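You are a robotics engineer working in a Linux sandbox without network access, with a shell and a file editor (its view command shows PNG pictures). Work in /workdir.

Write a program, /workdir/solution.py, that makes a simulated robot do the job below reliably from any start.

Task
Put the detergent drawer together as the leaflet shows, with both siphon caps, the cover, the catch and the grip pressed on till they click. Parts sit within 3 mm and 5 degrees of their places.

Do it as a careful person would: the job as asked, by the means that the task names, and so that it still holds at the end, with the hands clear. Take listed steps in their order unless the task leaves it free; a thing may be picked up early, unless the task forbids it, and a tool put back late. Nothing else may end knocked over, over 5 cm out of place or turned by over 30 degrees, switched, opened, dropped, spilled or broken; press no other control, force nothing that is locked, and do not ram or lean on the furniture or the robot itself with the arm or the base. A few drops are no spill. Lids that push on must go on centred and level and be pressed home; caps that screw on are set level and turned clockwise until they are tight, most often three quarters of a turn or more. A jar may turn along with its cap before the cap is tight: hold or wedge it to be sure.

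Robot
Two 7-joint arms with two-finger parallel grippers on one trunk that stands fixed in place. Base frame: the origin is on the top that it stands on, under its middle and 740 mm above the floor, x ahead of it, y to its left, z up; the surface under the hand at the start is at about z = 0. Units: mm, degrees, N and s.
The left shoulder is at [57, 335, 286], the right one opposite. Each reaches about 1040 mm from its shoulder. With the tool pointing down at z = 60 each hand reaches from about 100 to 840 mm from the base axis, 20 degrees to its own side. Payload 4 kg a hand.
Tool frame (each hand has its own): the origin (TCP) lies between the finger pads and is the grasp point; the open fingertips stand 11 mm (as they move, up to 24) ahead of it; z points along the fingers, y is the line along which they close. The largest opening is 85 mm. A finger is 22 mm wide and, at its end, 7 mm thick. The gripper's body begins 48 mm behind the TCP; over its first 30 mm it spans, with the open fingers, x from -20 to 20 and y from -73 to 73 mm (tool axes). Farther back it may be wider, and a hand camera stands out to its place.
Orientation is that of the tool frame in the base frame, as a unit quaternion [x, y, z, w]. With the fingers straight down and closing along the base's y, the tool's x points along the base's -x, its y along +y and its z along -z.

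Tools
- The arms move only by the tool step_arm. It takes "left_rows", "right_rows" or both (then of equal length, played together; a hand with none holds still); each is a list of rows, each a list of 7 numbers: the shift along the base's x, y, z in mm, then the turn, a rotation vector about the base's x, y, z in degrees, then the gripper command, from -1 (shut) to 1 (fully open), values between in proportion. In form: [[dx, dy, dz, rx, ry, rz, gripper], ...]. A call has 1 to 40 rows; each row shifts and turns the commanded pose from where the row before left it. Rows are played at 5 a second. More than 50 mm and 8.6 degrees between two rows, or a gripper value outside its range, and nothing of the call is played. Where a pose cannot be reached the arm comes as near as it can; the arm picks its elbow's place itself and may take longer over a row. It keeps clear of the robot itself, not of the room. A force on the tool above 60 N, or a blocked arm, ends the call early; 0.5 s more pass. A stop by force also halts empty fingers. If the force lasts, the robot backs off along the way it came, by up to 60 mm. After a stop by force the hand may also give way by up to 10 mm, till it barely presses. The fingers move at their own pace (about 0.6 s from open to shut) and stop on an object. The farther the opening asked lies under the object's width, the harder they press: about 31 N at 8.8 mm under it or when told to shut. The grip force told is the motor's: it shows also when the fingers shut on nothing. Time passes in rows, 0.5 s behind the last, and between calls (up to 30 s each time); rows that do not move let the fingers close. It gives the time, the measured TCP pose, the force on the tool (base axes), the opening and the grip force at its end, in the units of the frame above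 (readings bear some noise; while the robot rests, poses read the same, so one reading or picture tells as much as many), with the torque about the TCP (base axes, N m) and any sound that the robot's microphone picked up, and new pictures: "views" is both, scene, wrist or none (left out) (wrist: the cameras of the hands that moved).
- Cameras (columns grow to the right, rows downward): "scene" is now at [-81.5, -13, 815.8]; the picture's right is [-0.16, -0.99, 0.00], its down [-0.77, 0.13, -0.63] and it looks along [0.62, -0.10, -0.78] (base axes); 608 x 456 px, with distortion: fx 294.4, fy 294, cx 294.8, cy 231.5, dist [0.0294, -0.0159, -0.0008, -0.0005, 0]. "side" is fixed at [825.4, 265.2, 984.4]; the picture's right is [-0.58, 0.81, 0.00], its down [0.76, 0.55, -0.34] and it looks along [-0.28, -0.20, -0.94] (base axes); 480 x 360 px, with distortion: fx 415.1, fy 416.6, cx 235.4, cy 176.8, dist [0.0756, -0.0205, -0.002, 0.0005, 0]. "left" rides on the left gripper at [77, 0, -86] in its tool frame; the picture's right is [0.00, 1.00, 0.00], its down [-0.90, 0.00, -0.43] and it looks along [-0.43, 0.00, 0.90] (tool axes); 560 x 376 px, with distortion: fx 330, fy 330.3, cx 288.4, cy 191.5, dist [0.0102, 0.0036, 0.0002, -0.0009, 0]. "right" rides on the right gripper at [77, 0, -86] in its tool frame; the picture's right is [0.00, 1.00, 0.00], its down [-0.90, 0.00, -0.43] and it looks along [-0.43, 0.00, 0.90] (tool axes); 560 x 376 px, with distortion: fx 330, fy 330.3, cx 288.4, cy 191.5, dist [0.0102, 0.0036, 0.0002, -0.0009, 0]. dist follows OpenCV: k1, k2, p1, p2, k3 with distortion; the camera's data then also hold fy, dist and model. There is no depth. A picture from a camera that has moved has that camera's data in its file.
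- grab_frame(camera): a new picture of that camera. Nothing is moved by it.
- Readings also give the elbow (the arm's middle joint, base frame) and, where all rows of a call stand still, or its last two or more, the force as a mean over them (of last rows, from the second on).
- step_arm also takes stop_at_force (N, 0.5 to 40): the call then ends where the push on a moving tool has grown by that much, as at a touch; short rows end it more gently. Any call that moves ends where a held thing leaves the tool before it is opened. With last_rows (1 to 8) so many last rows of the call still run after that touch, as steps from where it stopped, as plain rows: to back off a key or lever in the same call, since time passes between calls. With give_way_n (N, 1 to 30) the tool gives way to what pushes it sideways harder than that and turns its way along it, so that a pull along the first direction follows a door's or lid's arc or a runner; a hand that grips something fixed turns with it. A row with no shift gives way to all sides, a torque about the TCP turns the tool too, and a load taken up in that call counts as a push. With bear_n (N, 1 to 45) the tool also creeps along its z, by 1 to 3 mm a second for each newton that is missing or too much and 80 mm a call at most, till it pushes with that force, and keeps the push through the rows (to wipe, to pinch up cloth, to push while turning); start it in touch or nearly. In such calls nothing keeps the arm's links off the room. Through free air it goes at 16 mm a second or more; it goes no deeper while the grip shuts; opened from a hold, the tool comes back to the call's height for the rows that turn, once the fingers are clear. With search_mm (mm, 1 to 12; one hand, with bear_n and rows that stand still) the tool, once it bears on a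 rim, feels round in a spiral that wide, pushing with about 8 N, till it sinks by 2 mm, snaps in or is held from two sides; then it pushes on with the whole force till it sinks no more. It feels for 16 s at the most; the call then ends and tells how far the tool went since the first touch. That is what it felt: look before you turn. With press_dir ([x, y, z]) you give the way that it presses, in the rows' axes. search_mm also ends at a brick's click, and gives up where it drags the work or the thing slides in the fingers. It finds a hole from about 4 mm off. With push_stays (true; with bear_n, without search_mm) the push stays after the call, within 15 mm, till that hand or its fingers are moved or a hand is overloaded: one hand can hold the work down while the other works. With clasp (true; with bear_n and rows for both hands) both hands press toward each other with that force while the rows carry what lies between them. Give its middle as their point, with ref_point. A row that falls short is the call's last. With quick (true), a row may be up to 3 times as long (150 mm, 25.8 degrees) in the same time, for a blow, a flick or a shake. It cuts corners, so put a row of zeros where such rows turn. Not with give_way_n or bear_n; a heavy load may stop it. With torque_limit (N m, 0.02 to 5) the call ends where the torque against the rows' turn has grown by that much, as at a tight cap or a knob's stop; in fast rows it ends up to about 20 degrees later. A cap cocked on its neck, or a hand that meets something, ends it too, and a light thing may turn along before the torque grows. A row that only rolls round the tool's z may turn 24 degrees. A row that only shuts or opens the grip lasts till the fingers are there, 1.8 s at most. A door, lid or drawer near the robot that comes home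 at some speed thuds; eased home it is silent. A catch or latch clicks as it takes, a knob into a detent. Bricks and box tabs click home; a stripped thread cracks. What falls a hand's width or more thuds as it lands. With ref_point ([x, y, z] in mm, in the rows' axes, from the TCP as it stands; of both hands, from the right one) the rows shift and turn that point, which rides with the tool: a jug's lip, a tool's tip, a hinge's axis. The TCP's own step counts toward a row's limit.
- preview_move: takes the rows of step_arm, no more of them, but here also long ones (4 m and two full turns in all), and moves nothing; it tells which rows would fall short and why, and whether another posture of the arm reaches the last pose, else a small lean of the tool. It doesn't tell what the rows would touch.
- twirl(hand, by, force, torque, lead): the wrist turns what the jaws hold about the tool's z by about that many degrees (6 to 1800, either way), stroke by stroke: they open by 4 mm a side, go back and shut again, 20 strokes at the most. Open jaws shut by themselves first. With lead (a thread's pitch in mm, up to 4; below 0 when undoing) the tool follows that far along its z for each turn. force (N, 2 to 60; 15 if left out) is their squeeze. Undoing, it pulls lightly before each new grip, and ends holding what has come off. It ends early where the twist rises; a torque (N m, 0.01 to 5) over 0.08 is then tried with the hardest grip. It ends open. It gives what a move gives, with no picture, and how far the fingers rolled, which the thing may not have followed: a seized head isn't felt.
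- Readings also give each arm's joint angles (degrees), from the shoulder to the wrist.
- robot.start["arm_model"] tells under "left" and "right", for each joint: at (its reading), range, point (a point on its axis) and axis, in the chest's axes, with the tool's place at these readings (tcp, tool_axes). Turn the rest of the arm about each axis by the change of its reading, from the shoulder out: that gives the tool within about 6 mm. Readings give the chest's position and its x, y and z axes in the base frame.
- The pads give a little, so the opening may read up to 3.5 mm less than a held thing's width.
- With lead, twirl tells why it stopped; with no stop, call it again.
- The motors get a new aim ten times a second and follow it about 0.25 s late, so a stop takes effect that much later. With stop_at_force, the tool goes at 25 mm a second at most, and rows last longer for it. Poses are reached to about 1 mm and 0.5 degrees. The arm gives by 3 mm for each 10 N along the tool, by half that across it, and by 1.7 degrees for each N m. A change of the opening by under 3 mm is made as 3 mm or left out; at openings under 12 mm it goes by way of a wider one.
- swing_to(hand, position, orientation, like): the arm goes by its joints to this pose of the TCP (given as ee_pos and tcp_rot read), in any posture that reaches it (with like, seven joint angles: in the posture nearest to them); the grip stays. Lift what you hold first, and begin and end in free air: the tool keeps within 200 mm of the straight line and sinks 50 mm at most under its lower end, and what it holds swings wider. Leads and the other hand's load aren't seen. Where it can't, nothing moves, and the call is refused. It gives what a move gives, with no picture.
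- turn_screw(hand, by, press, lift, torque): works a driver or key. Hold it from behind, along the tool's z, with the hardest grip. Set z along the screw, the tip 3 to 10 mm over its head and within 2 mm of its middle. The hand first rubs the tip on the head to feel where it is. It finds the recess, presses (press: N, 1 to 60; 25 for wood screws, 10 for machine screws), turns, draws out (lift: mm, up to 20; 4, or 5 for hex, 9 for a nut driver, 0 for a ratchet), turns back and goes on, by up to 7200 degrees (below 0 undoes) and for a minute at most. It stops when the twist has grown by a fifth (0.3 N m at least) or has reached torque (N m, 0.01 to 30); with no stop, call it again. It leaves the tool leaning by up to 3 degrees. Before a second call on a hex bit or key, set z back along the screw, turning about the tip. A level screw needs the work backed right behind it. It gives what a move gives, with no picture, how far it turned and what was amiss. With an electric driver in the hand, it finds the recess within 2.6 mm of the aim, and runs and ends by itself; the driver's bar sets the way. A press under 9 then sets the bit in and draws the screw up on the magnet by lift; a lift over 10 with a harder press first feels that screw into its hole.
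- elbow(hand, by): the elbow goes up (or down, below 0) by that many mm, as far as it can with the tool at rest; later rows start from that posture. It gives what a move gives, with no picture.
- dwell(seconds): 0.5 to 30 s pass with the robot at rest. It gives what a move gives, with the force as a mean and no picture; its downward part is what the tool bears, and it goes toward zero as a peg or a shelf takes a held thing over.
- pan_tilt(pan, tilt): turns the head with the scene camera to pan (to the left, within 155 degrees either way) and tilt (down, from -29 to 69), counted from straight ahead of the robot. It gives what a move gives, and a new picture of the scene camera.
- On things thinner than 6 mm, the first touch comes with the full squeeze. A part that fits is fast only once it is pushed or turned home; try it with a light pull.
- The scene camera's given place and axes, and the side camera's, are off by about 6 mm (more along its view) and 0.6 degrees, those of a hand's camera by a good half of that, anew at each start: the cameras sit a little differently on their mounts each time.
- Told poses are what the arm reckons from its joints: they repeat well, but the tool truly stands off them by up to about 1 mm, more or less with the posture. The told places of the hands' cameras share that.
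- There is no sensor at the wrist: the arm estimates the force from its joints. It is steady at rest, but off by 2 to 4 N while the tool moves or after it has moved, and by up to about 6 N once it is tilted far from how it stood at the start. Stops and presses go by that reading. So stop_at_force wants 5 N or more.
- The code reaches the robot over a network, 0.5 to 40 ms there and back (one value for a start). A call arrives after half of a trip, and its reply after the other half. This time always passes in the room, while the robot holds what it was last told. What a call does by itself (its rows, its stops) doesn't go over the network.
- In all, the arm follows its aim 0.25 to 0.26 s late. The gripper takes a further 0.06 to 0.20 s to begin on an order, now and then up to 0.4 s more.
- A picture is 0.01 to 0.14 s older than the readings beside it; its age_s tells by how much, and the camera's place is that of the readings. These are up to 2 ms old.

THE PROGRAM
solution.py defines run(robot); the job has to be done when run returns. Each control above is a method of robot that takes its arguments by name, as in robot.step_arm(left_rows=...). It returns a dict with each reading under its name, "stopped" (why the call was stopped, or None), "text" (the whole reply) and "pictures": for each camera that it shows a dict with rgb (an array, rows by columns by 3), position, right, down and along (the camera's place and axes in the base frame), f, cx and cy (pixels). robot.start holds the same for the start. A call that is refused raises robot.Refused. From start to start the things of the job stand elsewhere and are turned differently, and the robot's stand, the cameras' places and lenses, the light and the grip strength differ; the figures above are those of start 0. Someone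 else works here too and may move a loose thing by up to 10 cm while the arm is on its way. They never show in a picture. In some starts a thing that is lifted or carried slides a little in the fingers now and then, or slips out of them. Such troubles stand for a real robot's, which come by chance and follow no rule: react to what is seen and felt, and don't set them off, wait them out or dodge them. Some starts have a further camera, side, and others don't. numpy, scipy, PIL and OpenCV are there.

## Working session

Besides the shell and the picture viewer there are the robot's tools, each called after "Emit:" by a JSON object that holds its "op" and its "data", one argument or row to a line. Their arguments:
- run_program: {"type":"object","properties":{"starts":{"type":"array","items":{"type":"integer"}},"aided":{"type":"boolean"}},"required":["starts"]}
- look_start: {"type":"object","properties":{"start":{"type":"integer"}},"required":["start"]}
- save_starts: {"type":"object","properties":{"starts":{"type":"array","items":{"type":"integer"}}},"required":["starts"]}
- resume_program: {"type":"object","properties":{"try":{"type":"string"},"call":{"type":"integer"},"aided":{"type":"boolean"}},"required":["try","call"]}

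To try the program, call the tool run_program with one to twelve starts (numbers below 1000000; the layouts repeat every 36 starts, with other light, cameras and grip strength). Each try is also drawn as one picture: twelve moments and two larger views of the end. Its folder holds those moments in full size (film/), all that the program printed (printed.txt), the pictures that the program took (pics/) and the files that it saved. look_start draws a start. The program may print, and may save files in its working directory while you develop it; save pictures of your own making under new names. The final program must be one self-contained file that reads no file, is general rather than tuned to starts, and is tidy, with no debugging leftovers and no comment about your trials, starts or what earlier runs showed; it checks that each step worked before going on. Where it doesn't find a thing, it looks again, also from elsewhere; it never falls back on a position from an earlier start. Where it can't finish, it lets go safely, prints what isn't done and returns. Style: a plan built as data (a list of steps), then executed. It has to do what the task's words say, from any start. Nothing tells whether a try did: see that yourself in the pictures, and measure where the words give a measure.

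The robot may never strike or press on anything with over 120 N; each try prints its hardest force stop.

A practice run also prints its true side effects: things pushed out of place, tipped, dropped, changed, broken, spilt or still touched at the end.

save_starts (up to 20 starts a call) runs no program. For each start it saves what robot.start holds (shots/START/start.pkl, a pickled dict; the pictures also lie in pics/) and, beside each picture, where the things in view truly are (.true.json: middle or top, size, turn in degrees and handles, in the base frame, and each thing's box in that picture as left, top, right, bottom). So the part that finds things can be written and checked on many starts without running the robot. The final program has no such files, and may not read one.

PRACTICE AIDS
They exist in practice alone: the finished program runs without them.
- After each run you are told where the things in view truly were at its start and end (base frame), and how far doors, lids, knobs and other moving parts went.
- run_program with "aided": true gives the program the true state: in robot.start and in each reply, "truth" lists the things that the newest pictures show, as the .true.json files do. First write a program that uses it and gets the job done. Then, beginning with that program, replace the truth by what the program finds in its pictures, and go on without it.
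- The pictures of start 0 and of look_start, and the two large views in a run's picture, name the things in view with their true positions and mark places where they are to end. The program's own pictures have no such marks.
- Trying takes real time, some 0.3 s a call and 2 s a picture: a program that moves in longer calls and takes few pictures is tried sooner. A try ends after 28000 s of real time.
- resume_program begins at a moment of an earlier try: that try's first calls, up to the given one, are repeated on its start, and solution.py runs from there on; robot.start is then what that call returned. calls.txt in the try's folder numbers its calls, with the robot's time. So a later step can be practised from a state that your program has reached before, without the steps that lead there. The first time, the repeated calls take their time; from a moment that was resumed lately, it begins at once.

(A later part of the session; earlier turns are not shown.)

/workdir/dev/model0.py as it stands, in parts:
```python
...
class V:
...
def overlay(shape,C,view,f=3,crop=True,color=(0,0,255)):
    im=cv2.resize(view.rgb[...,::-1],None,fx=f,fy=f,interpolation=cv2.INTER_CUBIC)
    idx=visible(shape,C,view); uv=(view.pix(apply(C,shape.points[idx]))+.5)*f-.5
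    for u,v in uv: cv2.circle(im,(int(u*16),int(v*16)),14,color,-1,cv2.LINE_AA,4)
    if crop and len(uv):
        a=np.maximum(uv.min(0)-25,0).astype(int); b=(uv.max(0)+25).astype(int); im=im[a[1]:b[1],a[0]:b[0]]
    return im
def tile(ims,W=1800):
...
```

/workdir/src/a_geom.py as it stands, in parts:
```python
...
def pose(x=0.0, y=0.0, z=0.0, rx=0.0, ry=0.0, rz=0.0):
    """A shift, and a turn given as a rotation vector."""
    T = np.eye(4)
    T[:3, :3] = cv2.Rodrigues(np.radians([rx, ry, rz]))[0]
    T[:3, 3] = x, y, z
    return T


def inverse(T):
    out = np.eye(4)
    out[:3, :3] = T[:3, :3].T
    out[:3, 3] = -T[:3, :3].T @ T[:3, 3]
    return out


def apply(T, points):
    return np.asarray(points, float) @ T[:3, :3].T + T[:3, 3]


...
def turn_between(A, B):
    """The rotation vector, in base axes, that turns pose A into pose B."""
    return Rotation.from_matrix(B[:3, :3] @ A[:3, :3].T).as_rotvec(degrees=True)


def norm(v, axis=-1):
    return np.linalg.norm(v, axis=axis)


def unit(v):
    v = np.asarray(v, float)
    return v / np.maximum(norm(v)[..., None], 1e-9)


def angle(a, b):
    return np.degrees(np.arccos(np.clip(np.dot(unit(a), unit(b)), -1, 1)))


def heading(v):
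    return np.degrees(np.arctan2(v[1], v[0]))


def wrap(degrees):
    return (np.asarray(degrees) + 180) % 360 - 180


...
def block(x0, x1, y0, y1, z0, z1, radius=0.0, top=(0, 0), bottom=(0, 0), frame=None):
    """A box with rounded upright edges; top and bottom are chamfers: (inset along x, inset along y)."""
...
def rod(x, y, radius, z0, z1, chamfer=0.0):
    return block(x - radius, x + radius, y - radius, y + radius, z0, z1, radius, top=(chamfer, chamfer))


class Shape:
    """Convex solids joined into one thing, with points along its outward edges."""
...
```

View /workdir/pics/a.png

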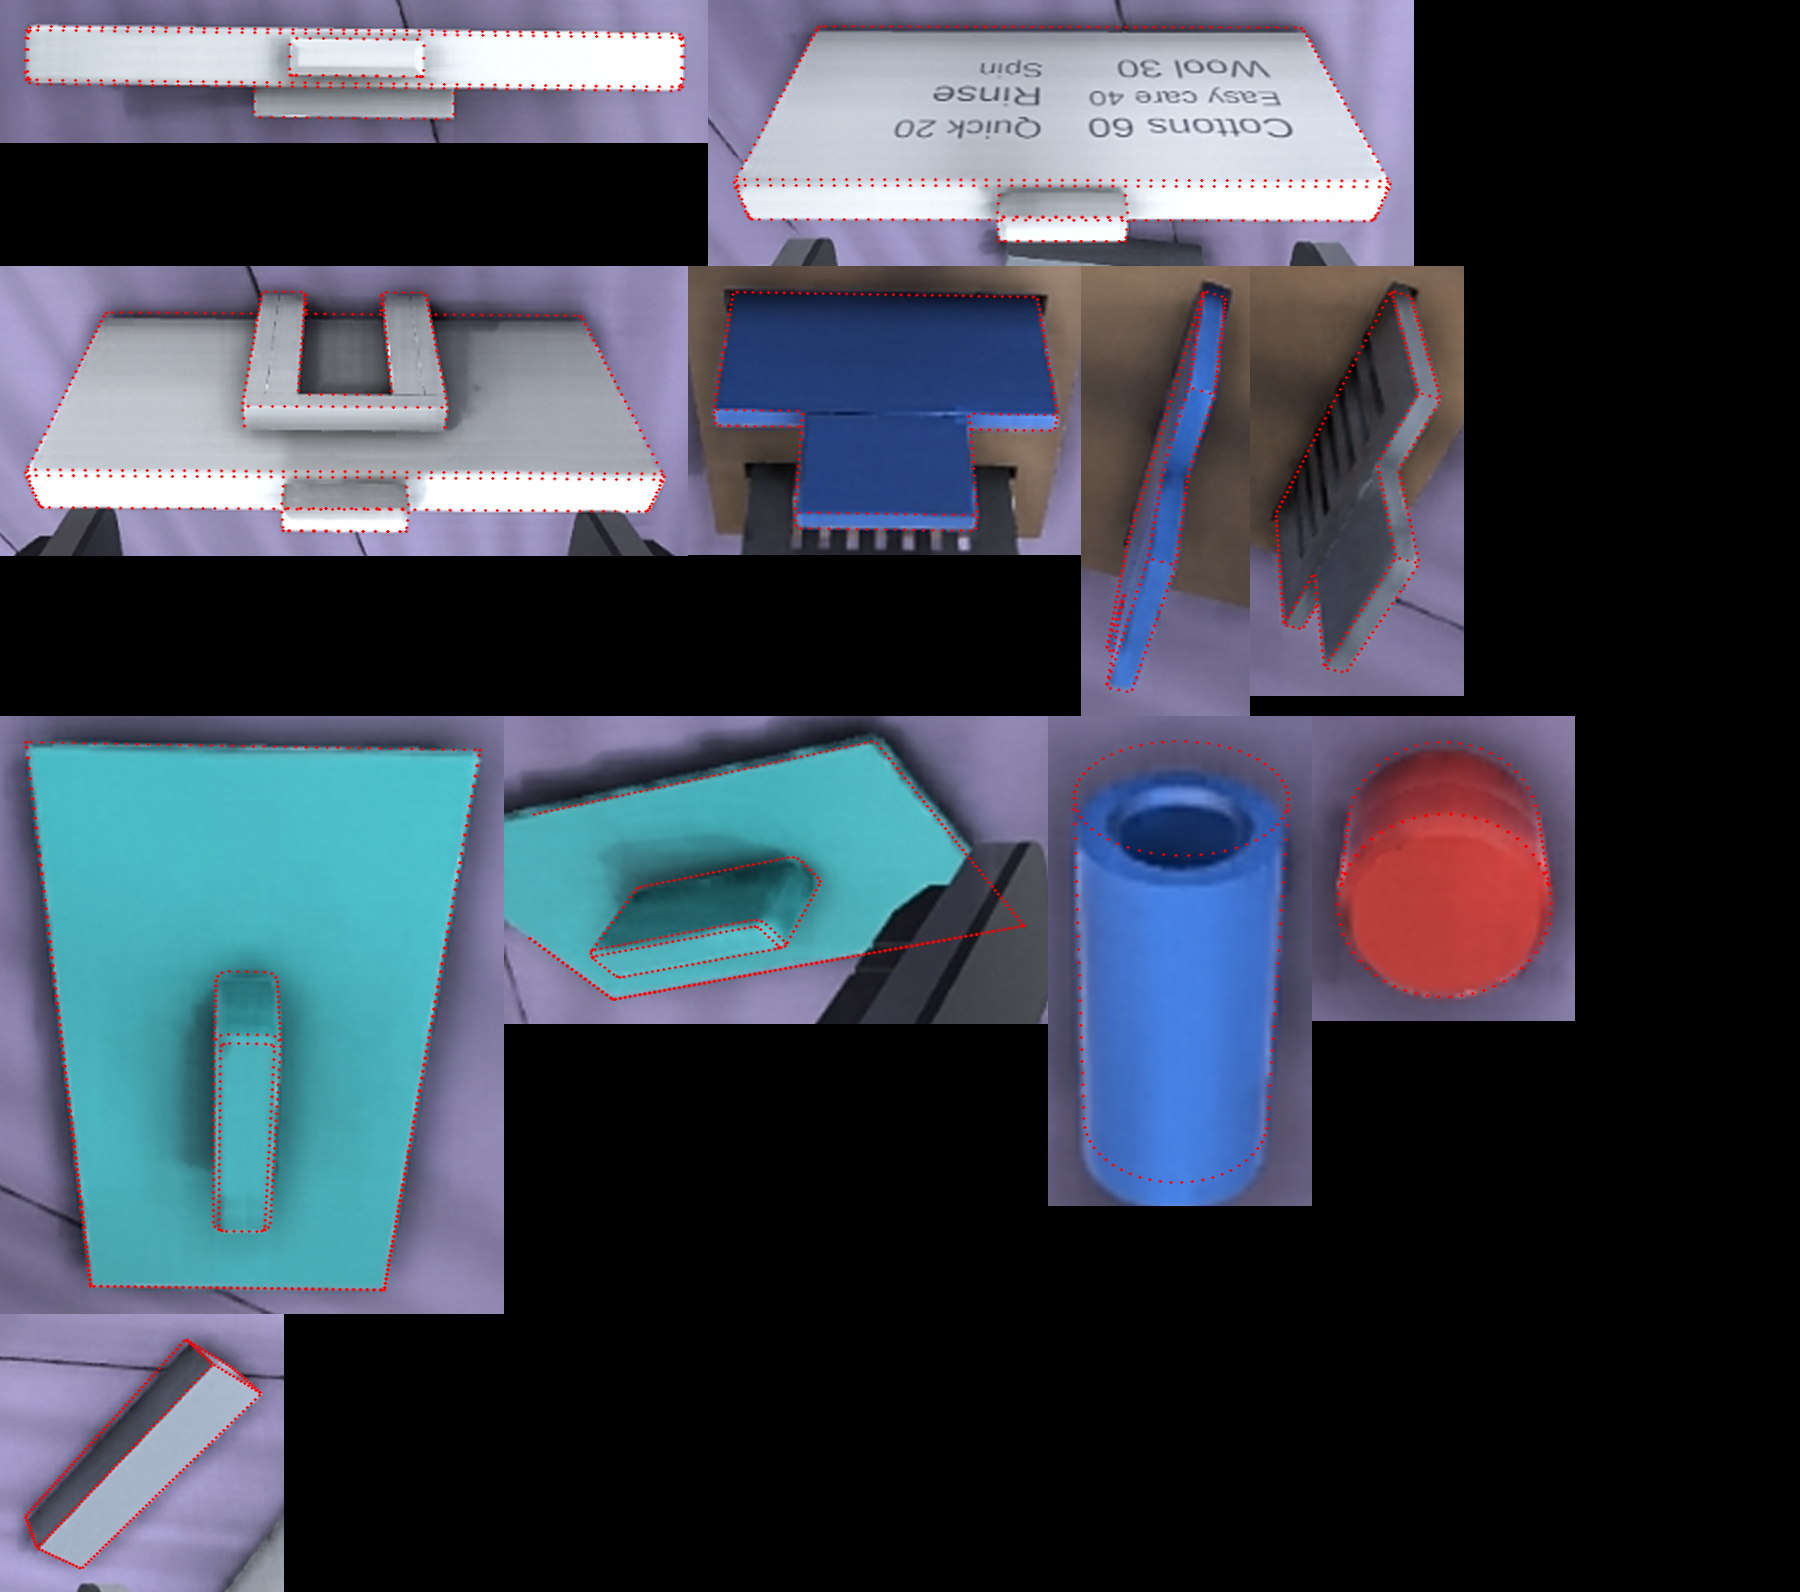

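```bash
cd /workdir; cat > src/c_kin.py <<'E'


# ---------------------------------------------------------------- arm kinematics

def about_z(degrees):
    c, s = np.cos(np.radians(degrees)), np.sin(np.radians(degrees))
    return np.array([[c, -s, 0], [s, c, 0], [0, 0, 1]])


def about_y(degrees):
    c, s = np.cos(np.radians(degrees)), np.sin(np.radians(degrees))
    return np.array([[c, 0, s], [0, 1, 0], [-s, 0, c]])


class Chain:
    """The joints of one arm: shoulder (three), elbow, wrist (three)."""

    def __init__(self, model, chest):
        self.limits = np.array(model["range"], float)
        self.axes = unit(model["axis"]) @ chest[:3, :3].T
        self.points = apply(chest, model["point"])
        self.tool = pose(*model["tcp"])
        self.tool[:3, :3] = Rotation.from_matrix(np.array(model["tool_axes"]).T).as_matrix()
        self.tool = chest @ self.tool
        self.tool, self.points, self.axes = self.forward(-np.array(model["at"]))
        self.signs = np.sign(self.axes[np.arange(7), [2, 1, 2, 1, 2, 1, 2]])
        self.shoulder = np.r_[self.points[0, :2], self.points[1, 2]]
        self.upper, self.fore, self.hand = np.diff(np.r_[self.points[1::2, 2], self.tool[2, 3]])

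    def forward(self, joints):
        """The tool's pose, and a point on each joint's axis with its direction."""
        R, t, points, axes = np.eye(3), np.zeros(3), [], []
        for axis, point, q in zip(self.axes, self.points, np.radians(joints)):
            points.append(R @ point + t)
            axes.append(R @ axis)
            R = R @ cv2.Rodrigues(axis * q)[0]
            t = points[-1] - R @ point
        T = np.eye(4)
        T[:3, :3], T[:3, 3] = R, t
        return T @ self.tool, np.array(points), np.array(axes)

    def follow(self, joints, goal, rounds=3, keep=None):
        """The joints that reach goal with the least motion from these; joint number keep stays."""
        joints = np.array(joints, float)
        for _ in range(rounds):
            T, points, axes = self.forward(joints)
            J = np.hstack([np.cross(axes, T[:3, 3] - points) / 300, axes]).T
            if keep is not None:
                J[:, keep] = 0
            error = np.r_[(goal[:3, 3] - T[:3, 3]) / 300, cv2.Rodrigues(goal[:3, :3] @ T[:3, :3].T)[0].ravel()]
            joints += np.degrees(J.T @ np.linalg.solve(J @ J.T + 1e-4 * np.eye(6), error))
        return joints

    def posture(self, goal, swivel):
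        """Nearly the joints that reach goal with the elbow up and the upper arm rolled by swivel, or None."""
        reach = goal[:3, 3] - self.hand * goal[:3, 2] - self.shoulder
        bend = (reach @ reach - self.upper ** 2 - self.fore ** 2) / (2 * self.upper * self.fore)
        if abs(bend) >= 1:
            return None
        bend = np.degrees(np.arccos(bend))
        v = about_z(swivel) @ ([0, 0, self.upper] + about_y(bend)[:, 2] * self.fore)
        ahead = reach[:2] @ reach[:2] - v[1] ** 2
        if ahead < 100:
            return None
        first = wrap(heading(reach) - heading((np.sqrt(ahead), v[1])))
        second = heading((reach[2], np.sqrt(ahead))) - heading((v[2], v[0]))
        R = (about_z(first) @ about_y(second) @ about_z(swivel) @ about_y(bend)).T @ goal[:3, :3] @ self.tool[:3, :3].T
        side = 1 if R[0, 2] > -0.5 * np.hypot(R[0, 2], R[1, 2]) else -1
        wrist = heading(side * R[:2, 2]), side * angle(R[:, 2], (0, 0, 1)), heading(side * R[2, :2] * (-1, 1))
        return np.r_[first, second, swivel, bend, wrist] * self.signs

    def slack(self, joints):
        """How far the joints are from their nearest limit, or from a stretched elbow or wrist."""
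        return min((joints - self.limits[:, 0]).min(), (self.limits[:, 1] - joints).min(),
                   joints[3] - 12, abs(joints[5]) - 6)
E
cat > dev/e4.py <<'E'
import pickle
np.set_printoptions(precision=2,suppress=True,linewidth=200)
def down(yaw,x=0,y=0,z=0): return pose(x,y,z,rz=yaw)@pose(ry=180)
def run(robot):
    st=robot.start; chest=pose(*st['chest position']); chest[:3,:3]=np.array(st['chest axes']).T
    ch={h:Chain(st['arm_model'][h],chest) for h in('left','right')}
    last=[st]; G={'left':1,'right':1}; shots=[]
    def T(h):
        t=pose(*last[0][h+'_ee_pos']); t[:3,:3]=Rotation.from_quat(last[0][h+'_tcp_rot']).as_matrix(); return t
    def Q(h): return np.array(last[0][h+'_joint angles'])
    def swing(h,goal,sw=0):
        q=ch[h].follow(ch[h].posture(goal,sw),goal,keep=2); t0=last[0]['clock']
        try: last[0]=robot.swing_to(hand=h,position=goal[:3,3].tolist(),orientation=Rotation.from_matrix(goal[:3,:3]).as_quat().tolist(),like=q.tolist())
        except robot.Refused as e: print('REFUSED',e,q); return
        print('swing',q,'dq',Q(h)-q,'err',T(h)[:3,3]-goal[:3,3],turn_between(goal,T(h)),'fk',ch[h].forward(Q(h))[0][:3,3]-T(h)[:3,3],'t',round(last[0]['clock']-t0,1),last[0]['stopped'])
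    def move(h,goal,step=40,still=0,**kw):
        t=T(h); d=goal[:3,3]-t[:3,3]; rv=turn_between(t,goal); n=int(max(1,np.ceil(norm(d)/step),np.ceil(norm(rv)/8)))
        q=Q(h)
        for i in range(1,n+1):
            m=pose(0,0,0,*(rv*i/n))@t; m[:3,3]=t[:3,3]+d*i/n; q=ch[h].follow(q,m)
        last[0]=robot.step_arm(**{h+'_rows':[[*(d/n).tolist(),*(rv/n).tolist(),G[h]]]*n+[[0,0,0,0,0,0,G[h]]]*still},**kw)
        print('move',d,'err',T(h)[:3,3]-goal[:3,3],turn_between(goal,T(h)),'dq',Q(h)-q,'F',last[0][h+'_ft_force'],last[0]['stopped'] or '')
    def grip(h,w):
        G[h]=w/42.5-1; last[0]=robot.step_arm(**{h+'_rows':[[0,0,0,0,0,0,G[h]]]}); print('grip',last[0][h+'_grip_width'],last[0][h+'_grasp_force'])
    def snap(h,tag):
        r=robot.grab_frame(camera=h); shots.append(dict(tag=tag,hand=h,pic=r['pictures'][h],pose=(T(h)[:3,3],T(h)[:3,:3]),w=last[0][h+'_grip_width']))
    for h in ch: print(ch[h].signs,ch[h].shoulder,ch[h].upper,ch[h].fore,ch[h].hand,ch[h].tool,ch[h].points)
    swing('right',down(0,360,-300,400))
    swing('left',down(0,400,0,300))
    swing('left',pose(300,40,230,rz=180)@pose(ry=180-35)); snap('left','trunk1')
    swing('left',pose(200,140,200,rz=225)@pose(ry=180-35)); snap('left','trunk2')
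    swing('left',pose(300,150,230,rz=150)@pose(ry=180-35)); snap('left','base')
    swing('left',down(0,420,-70,150)); grip('left',0)
    g=down(0,420,-70,60); move('left',g)
    for i in range(4): move('left',g)
    g=down(0,421,-70.5,60)
    for i in range(3): move('left',g,still=2)
    g=down(0,421,-70.5,35); move('left',g,step=8); move('left',g)
    move('left',down(0,421,-70.5,15),step=1,stop_at_force=5); print(last[0]['text'])
    move('left',down(0,421,-70.5,60))
    move('left',down(0,421,-70.5,30));
    for z in (26,25,24,23,22,21): move('left',down(0,421,-70.5,z),still=3)
    move('left',down(0,421,-70.5,160))
    move('left',down(80,560,-20,160));move('left',down(0,600,200,160));move('left',down(-90,450,100,160))
    for name,p,yaw,z,w in [('catch',(346,-134),0,28,50),('cover',(624,-134),126-180,36,30)]:
        swing('right',down(0,330,-330,420))
        swing('left',down(yaw,*p,150)@pose(ry=0 if name=='catch' else 0)); grip('left',w)
        move('left',down(yaw,*p,z)); grip('left',0); move('left',down(yaw,*p,150)); snap('left',name+'_held')
        swing('left',pose(430,150,200,rx=-70)@down(90))
        swing('right',down(0,430,-200,350))
        swing('right',pose(430,-30,330,rx=20)@down(90)); snap('right',name+'_u')
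        swing('right',pose(430,20,230,rx=30)@down(90)); snap('right',name+'_v')
        swing('right',down(0,430,-200,350));swing('right',down(0,330,-330,420))
        swing('left',down(yaw,*p,150)); move('left',down(yaw,*p,z+8)); move('left',down(yaw,*p,z-3),step=2,stop_at_force=5); grip('left',w); move('left',down(yaw,*p,150))
    swing('left',down(83,510,105,150)); grip('left',25); move('left',down(83,510,105,55)); grip('left',0); move('left',down(83,510,105,60),still=3)
    move('left',down(123,470,205,60),step=15); snap('left','bodyheld'); move('left',down(123,470,205,52),step=2,stop_at_force=5); grip('left',25); move('left',down(123,470,205,200))
    pickle.dump(shots,open('shots.pkl','wb'))
E
cat src/a_geom.py src/c_kin.py dev/e4.py > solution.py
```

```text
(no output)
```

Emit:
{"op": "run_program", "data": {
  "starts": [0]
}}

```text
start 0: the program crashed; ended at 125 s after 54 calls; force stops 0; side effects: none; picture: runs/007_start0/film.png
truly, at the start (base frame, mm): detergent drawer body middle [510.0, 105.0, 26.0], turned -97.0 degrees; liquid flap middle [700.0, -2.0, 38.0], turned -168.0 degrees; powder comb middle [749.0, 8.0, 38.0], turned -168.0 degrees; drawer front panel middle [274.0, 81.0, 40.0], turned 164.0 degrees; siphon cap middle [657.0, 189.0, 9.0], turned -102.0 degrees; siphon cap middle [857.0, -26.0, 9.0], turned 92.0 degrees; softener cover middle [624.0, -134.0, 13.0], turned 126.0 degrees; release catch middle [346.0, -134.0, 10.0], turned -19.0 degrees; drawer grip middle [371.0, 73.0, 8.0], turned -24.0 degrees; detergent drawer leaflet middle [455.0, -337.0, 133.0], turned 173.0 degrees; slotted drying stand middle [725.0, 3.0, 9.0], turned -168.0 degrees
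truly, at the end (base frame, mm): detergent drawer body middle [510.0, 105.0, 26.0], turned -97.0 degrees; liquid flap middle [700.0, -2.0, 38.0], turned -168.0 degrees; powder comb middle [749.0, 8.0, 38.0], turned -168.0 degrees; drawer front panel middle [274.0, 81.0, 40.0], turned 164.0 degrees; siphon cap middle [657.0, 189.0, 9.0], turned -102.0 degrees; siphon cap middle [857.0, -26.0, 9.0], turned 92.0 degrees; softener cover middle [624.0, -134.0, 13.0], turned 126.0 degrees; release catch middle [346.0, -134.0, 10.0], turned -19.0 degrees; drawer grip middle [371.0, 73.0, 8.0], turned -24.0 degrees; detergent drawer leaflet middle [455.0, -337.0, 133.0], turned 173.0 degrees; slotted drying stand middle [725.0, 3.0, 9.0], turned -168.0 degrees
-0.88  0.15  0.71] err [-0.4  0.3 -0.1] [ 0.04 -0.    0.  ] fk [ 0.26  0.11 -0.06] t 14.4 None
swing [ 27.66  22.17   0.   102.25 -37.21  47.09 -93.84] dq [-0.06  0.13 -0.1  -0.25  0.31  0.31 -0.26] err [-0.3  0.2 -0.6] [-0.16  0.11  0.2 ] fk [ 0.08 -0.31  0.32] t 1.8 None
swing [ 19.18  10.99   0.    86.21  -0.    82.8  160.83] dq [-2.68  0.31 -3.5  -0.21  0.8   0.2  -0.93] err [-0.2  0.1 -0.5] [-0.23  0.11 -0.11] fk [ 0.04 -0.04 -0.22] t 13.5 None
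swing [ -0.28  -5.93   0.    91.34  -0.    94.59 180.29] dq [30.38 -1.57 25.5   0.66  3.4   0.21 -4.79] err [-0.4 -0.7  0.5] [-0.11  0.   -0.  ] fk [ 0.02 -0.27 -0.13] t 2.0 None
swing [ 58.22  39.69   0.    78.83  -0.    61.49 121.77] dq [-0.72  0.21 -1.3  -0.23  0.9   0.21 -0.57] err [-0.2 -0.1 -0.6] [ 0.11  0.11 -0.11] fk [-0.09 -0.09 -0.06] t 4.2 None
move [   0.2    0.1 -113.4] err [ 0.6 -0.2  0.8] [-0.23 -0.23 -0.11] dq [-0.83 -0.17 -1.37  0.18  1.43 -0.23 -1.05] F [0.6, -0.9, 0.9] 
move [ -0.6   0.2 -11.8] err [-0.3 -0.5  3. ] [-0.11 -0.11 -0.11] dq [-0.08 -0.37 -0.17  0.06  0.18  0.06 -0.13] F [0.0, -0.2, 1.2] stopped in row 6 (left hand): the force on the tool changed by as much as was asked; the commanded pose now lies on the row's line, as far along as the tool got
grip 49.9 0.1
move [  0.2   0.5 122. ] err [-0.3  0.9  0.1] [0.34 0.23 0.23] dq [ 0.08  0.09  0.2  -0.24 -0.19  0.49 -0.02] F [-0.7, -0.4, -0.4] 
swing [ -0.28  -5.93   0.    91.34  -0.    94.59 180.29] dq [30.38 -1.67 25.4   0.86  3.3   0.01 -4.89] err [-0.5 -0.2 -0.2] [-0.11 -0.11 -0.  ] fk [-0.07  0.19 -0.09] t 0.8 None
Traceback (most recent call last):
  File "solution.py", line 276, in run
    swing('left',down(yaw,*p,150)@pose(ry=0 if name=='catch' else 0)); grip('left',w)
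    ~~~~~^^^^^^^^^^^^^^^^^^^^^^^^^^^^^^^^^^^^^^^^^^^^^^^^^^^^^^^^^^^^
  File "solution.py", line 241, in swing
    q=ch[h].follow(ch[h].posture(goal,sw),goal,keep=2); t0=last[0]['clock']
  File "solution.py", line 200, in follow
    T, points, axes = self.forward(joints)
                      ~~~~~~~~~~~~^^^^^^^^
  File "solution.py", line 187, in forward
    for axis, point, q in zip(self.axes, self.points, np.radians(joints)):
                          ~~~^^^^^^^^^^^^^^^^^^^^^^^^^^^^^^^^^^^^^^^^^^^^
TypeError: 'numpy.float64' object is not iterable
```

```bash
cd /workdir; head -75 runs/007_start0/printed.txt | cut -c1-230 | grep -v "^right_\|^chest\|^head"; cat runs/007_start0/calls.txt | head -24 | tr '\n' ';'; ls runs/007_start0/pics | grep png
```

```text
[-1.  1.  1.  1.  1.  1.  1.] [ 60.27 329.99 285.8 ] 420.75591600896547 314.45970850569404 309.4999982736065 [[  -1.     -0.     -0.     60.14]
 [   0.     -1.     -0.    328.63]
 [  -0.     -0.      1.   1330.52]
 [   0.      0.      0.      1.  ]] [[  60.27  329.99  157.5 ]
 [  60.24  335.41  285.8 ]
 [  60.22  341.71  496.19]
 [  60.17  335.38  706.56]
 [  60.08  328.95  914.98]
 [  60.14  328.77 1021.02]
 [  60.16  328.63 1188.42]]
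[ 1.  1. -1.  1. -1.  1. -1.] [  60.13 -330.01  285.8 ] 420.78090515352056 314.402032181452 309.50019741560163 [[  -1.     -0.     -0.     60.01]
 [   0.     -1.      0.   -328.62]
 [  -0.      0.      1.   1330.48]
 [   0.      0.      0.      1.  ]] [[  60.13 -330.01  157.5 ]
 [  60.1  -335.36  285.8 ]
 [  60.11 -341.8   496.26]
 [  60.07 -335.39  706.58]
 [  59.98 -329.04  915.07]
 [  60.04 -328.85 1020.98]
 [  60.03 -328.63 1188.38]]
swing [  5.47  -1.76   0.    91.2   -0.    90.57 174.54] dq [-7.37  0.06 -6.9  -0.   -0.4  -0.27  0.46] err [-0.3 -0.4  0. ] [ 0.23 -0.23  0.  ] fk [ 0.48  0.57 -0.44] t 2.7 None
swing [ 43.99  23.19   0.    78.39   0.    78.43 136.  ] dq [ 0.21  0.31  0.2  -0.49 -0.    0.57 -0.3 ] err [ 0.1 -0.4  0.3] [0.34 0.23 0.23] fk [-0.12  0.08 -0.26] t 4.0 None
swing [ 34.63  33.67   0.    85.37 -19.03  90.87 -29.81] dq [-0.33 -0.17 -0.5   0.13  0.13 -0.37 -0.09] err [-0.2 -0.1 -0.1] [-0.14 -0.2  -0.07] fk [ 0.63 -0.35  0.23] t 9.1 None
swing [ 13.37  10.56   0.   130.92 -33.23  63.03 -36.51] dq [ 1.43  0.24  2.1   0.08 -0.37  0.37  0.91] err [ 0.1  0.5 -0.3] [-0.2   0.22  0.05] fk [ 0.17  0.02 -0.14] t 2.7 None
swing [34.16 29.95  0.   92.1  -2.39 92.88 -3.53] dq [-0.56  0.05 -1.   -0.1   0.39  0.02 -0.37] err [ 0.3  0.  -0.1] [-0.03 -0.04 -0.14] fk [-0.02 -0.16  0.26] t 2.5 None
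swing [ 47.88  38.85   0.    80.48  -0.    60.67 132.12] dq [ 0.12  0.05  0.2  -0.18  0.    0.13 -0.22] err [ 0.4  0.  -0.1] [0.11 0.   0.34] fk [ 0.53 -0.13  0.47] t 7.7 None
grip 0.0 24.9
move [ -0.4   0.  -89.9] err [-0.7  0.5 -0.2] [-0.11  0.23  0.34] dq [-0.02 -0.01  0.12  0.06 -0.52 -0.06  0.23] F [0.6, -0.1, 0.3] 
move [ 0.7 -0.5  0.2] err [ 0.3 -0.4  0.1] [-0.23 -0.34 -0.23] dq [ 0.02 -0.1  -0.05  0.25  0.14 -0.46  0.12] F [-0.3, -0.4, 0.5] 
move [-0.3  0.4 -0.1] err [ 0.7 -0.6  0.3] [ 0.34  0.11 -0.23] dq [ 0.14  0.3   0.08 -0.75  0.11  0.74  0.04] F [0.3, -0.5, 0.7] 
move [-0.7  0.6 -0.3] err [-0.2  0.7 -0.1] [-0.11  0.23  0.34] dq [-0.27 -0.   -0.14  0.05 -0.17  0.04 -0.07] F [-0.2, -0.3, 0.5] 
move [ 0.2 -0.7  0.1] err [-0.1 -0.3  0.3] [-0.11  0.23  0.34] dq [-0.13 -0.   -0.07 -0.15 -0.23  0.14 -0.02] F [0.4, 0.2, 0.2] 
move [ 1.1 -0.2 -0.3] err [-0.2 -0.2  0.1] [ 0.34 -0.34 -0.23] dq [ 0.4  -0.01  0.21 -0.    0.38  0.01 -0.28] F [0.6, -0.1, 0.8] 
move [ 0.2  0.2 -0.1] err [-0.5  0.5 -0.1] [-0.23 -0.34 -0.23] dq [ 0.03 -0.21 -0.04  0.5   0.14 -0.69  0.06] F [0.3, -0.4, 0.2] 
move [ 0.5 -0.5  0.1] err [ 0.9  0.2 -0.3] [-0.11  0.23  0.34] dq [-0.35  0.09 -0.21 -0.2  -0.2   0.11  0.08] F [0.2, -0.2, 0.0] 
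move [ -0.9  -0.2 -24.7] err [-0.3 -0.8 -0.9] [ 0.    0.46 -0.23] dq [-0.43  0.26 -0.56 -0.47  0.27  0.41  0.11] F [0.5, 0.1, 1.3] 
move [0.3 0.8 0.9] err [-0.2  0.3  0.8] [-0.11 -0.23 -0.23] dq [ 0.07 -0.15 -0.03  0.24  0.12 -0.29  0.18] F [0.4, 0.5, 0.6] 
move [  0.2  -0.3 -20.8] err [-0.5  0.1  9.1] [ 0.34 -0.23  0.11] dq [ 0.85 -0.9   1.04 -0.19 -0.75  1.18  0.26] F [0.6, 0.3, 1.6] stopped in row 16 (left hand): the force on the tool changed by as much as was asked; the commanded
clock: 43.8
left_ee_pos: [420.5, -70.4, 24.1]
left_tcp_rot: [-0.001, 1.0, 0.003, 0.002]
left_ft_force: [0.6, 0.3, 1.6]
left_wrist_torque: [-0.02, 0.14, 0.0]
left_grip_width: 0.0
left_grasp_force: 25.0
left_joint angles: [48.6, 49.5, 0.9, 86.3, -0.6, 44.3, 132.3]
left_elbow: [276.0, 94.0, 559.0]
left joints allow a turn about the tool's z of: [90.0, -350.0]
stopped in row 16 (left hand): the force on the tool changed by as much as was asked; the commanded pose now lies on the row's line, as far along as the tool got
move [ 0.5 -0.1 35.9] err [ 0.5 -0.4  0.5] [-0.23 -0.11  0.23] dq [-0.32 -0.1  -0.48  0.09  0.35 -0.2  -0.36] F [0.5, -1.1, 0.5] 
move [ -0.5   0.4 -30.5] err [-0.3  0.3  0.1] [ 0.23  0.34 -0.34] dq [-0.37  0.18 -0.53 -0.4   0.45  0.51  0.04] F [0.0, -1.2, 0.7] 
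move [ 0.3 -0.3 -4.1] err [-0.3  0.4 -0.7] [-0.   -0.34  0.34] dq [ 0.15 -0.02  0.15  0.22  0.15 -0.41 -0.54] F [0.9, -0.6, 0.5] 
move [ 0.3 -0.4 -0.3] err [0.7 0.1 0.3] [ 0.11  0.23 -0.23] dq [-0.18  0.18 -0.14 -0.49  0.02  0.61  0.26] F [1.0, 0.1, 0.4] 
move [-0.7 -0.1 -1.3] err [ 0.  -0.1  0.3] [ 0.   -0.23 -0.23] dq [ 0.13 -0.12  0.08  0.19  0.2  -0.27 -0.12] F [0.6, -0.1, 0.5] 
move [ 0.   0.1 -1.3] err [-0.2 -0.4  1.2] [0.11 0.11 0.34] dq [ 0.06 -0.02  0.03 -0.23 -0.05  0.44 -0.28] F [0.0, 0.8, 4.8] 
move [ 0.2  0.4 -2.2] err [-0.1 -0.1  2.2] [-0.46  0.11 -0.11] dq [-0.42 -0.32 -0.44  0.25 -0.2  -0.24  0.45] F [-1.3, 1.1, 8.2] 
move [ 0.1  0.1 -3.2] err [-0.2 -0.3  3.2] [-0.11  0.   -0.11] dq [-0.11 -0.32 -0.12 -0.07  0.08  0.28  0.07] F [-2.3, 2.1, 13.5] 
move [  0.2   0.3 135.8] err [ 0.4  1.2 -6.4] [ 0.34 -0.23  0.34] dq [ 0.22  0.37  0.21  0.47  0.27 -0.84 -0.53] F [0.6, -1.0, 0.5] 
move [138.6  49.3   6.4] err [ 0.1  0.1 -1.1] [ 0.01  0.16 -0.14] dq [ 0.11  0.17  0.33 -0.08 -0.34  0.09  0.3 ] F [0.1, -0.5, 0.7] 
move [ 39.9 219.9   1.1] err [-0.4 -0.9  0.2] [-0.34  0.   -0.11] dq [ 0.09 -0.12  0.2   0.06 -0.51 -0.15  0.49] F [0.3, -0.3, 0.0] 
move [-149.6  -99.1   -0.2] err [0.3 0.2 0.1] [ 0.08 -0.08  0.32] dq [-19.95  52.69 -90.68  -0.75  65.4   58.37 -51.14] F [0.5, -0.3, 0.7] 
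swing [ -0.28  -5.93   0.    91.34  -0.    94.59 180.29] dq [31.88 -1.67 26.5   0.76  3.7   0.01 -5.29] err [ 0.2 -0.2 -0.4] [-0.34 -0.11 -0.  ] fk [ 0.28 -0.19  0.34] t 2.2 None
swing [ 58.22  39.69   0.    78.83  -0.    61.49 121.77] dq [-1.42  0.21 -2.3  -0.43  1.4   0.41 -0.87] err [ 0.3 -0.3  0.4] [ 0.    0.34 -0.11] fk [-0.16 -0.12  0.16] t 5.7 None
grip 50.4 0.1
1 2.7 s swing_to;2 6.7 s swing_to;3 15.8 s swing_to;4 15.8 s grab_frame;5 18.5 s swing_to;6 18.6 s grab_frame;7 21.0 s swing_to;8 21.1 s grab_frame;9 28.7 s swing_to;10 30.0 s step_arm;11 31.3 s step_arm;12 32.2 s step_arm;13 33.0 s step_arm;14 33.7 s step_arm;15 34.4 s step_arm;16 35.6 s step_arm;17 36.7 s step_arm;18 37.9 s step_arm;19 39.2 s step_arm;20 40.0 s step_arm;21 43.8 s step_arm;22 44.5 s step_arm;23 45.3 s step_arm;24 46.6 s step_arm;000_left.png
000_right.png
000_scene.png
000_side.png
006_left.png
008_left.png
011_left.png
052_left.png
058_right.png
060_right.png
```

```bash
cd /workdir; cat > dev/tr.py <<'E'
exec(open('/workdir/dev/model0.py').read())
import json
def load(r,n):
    p=json.load(open(f'/workdir/runs/{r}/pics/{n}.json')); p['rgb']=cv2.imread(f'/workdir/runs/{r}/pics/{n}.png')[...,::-1].copy(); return V(dict(pic=p,tag=n))
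xc=pickle.load(open('/workdir/dev/x3.pkl','rb'))
sh=Shape(rod(0,0,50,0,8),block(-40,0,-20,20,8,400),rod(60,330,46,0,280),spacing=5)
ims=[]
for n in ('006_left','008_left','011_left'):
    v=load('007_start0',n); v.rgb=(255*(v.rgb/255)**0.7).astype('u1'); ims.append(overlay(sh,inverse(v.T@pose(*xc[6:])),v,1.5,crop=False))
ims.append(cv2.resize(load('007_start0','060_right').rgb[...,::-1],None,fx=1.5,fy=1.5))
cv2.imwrite('/workdir/pics/a.png',tile(ims,1680))
E
python3 dev/tr.py
```

```text
(no output)
```

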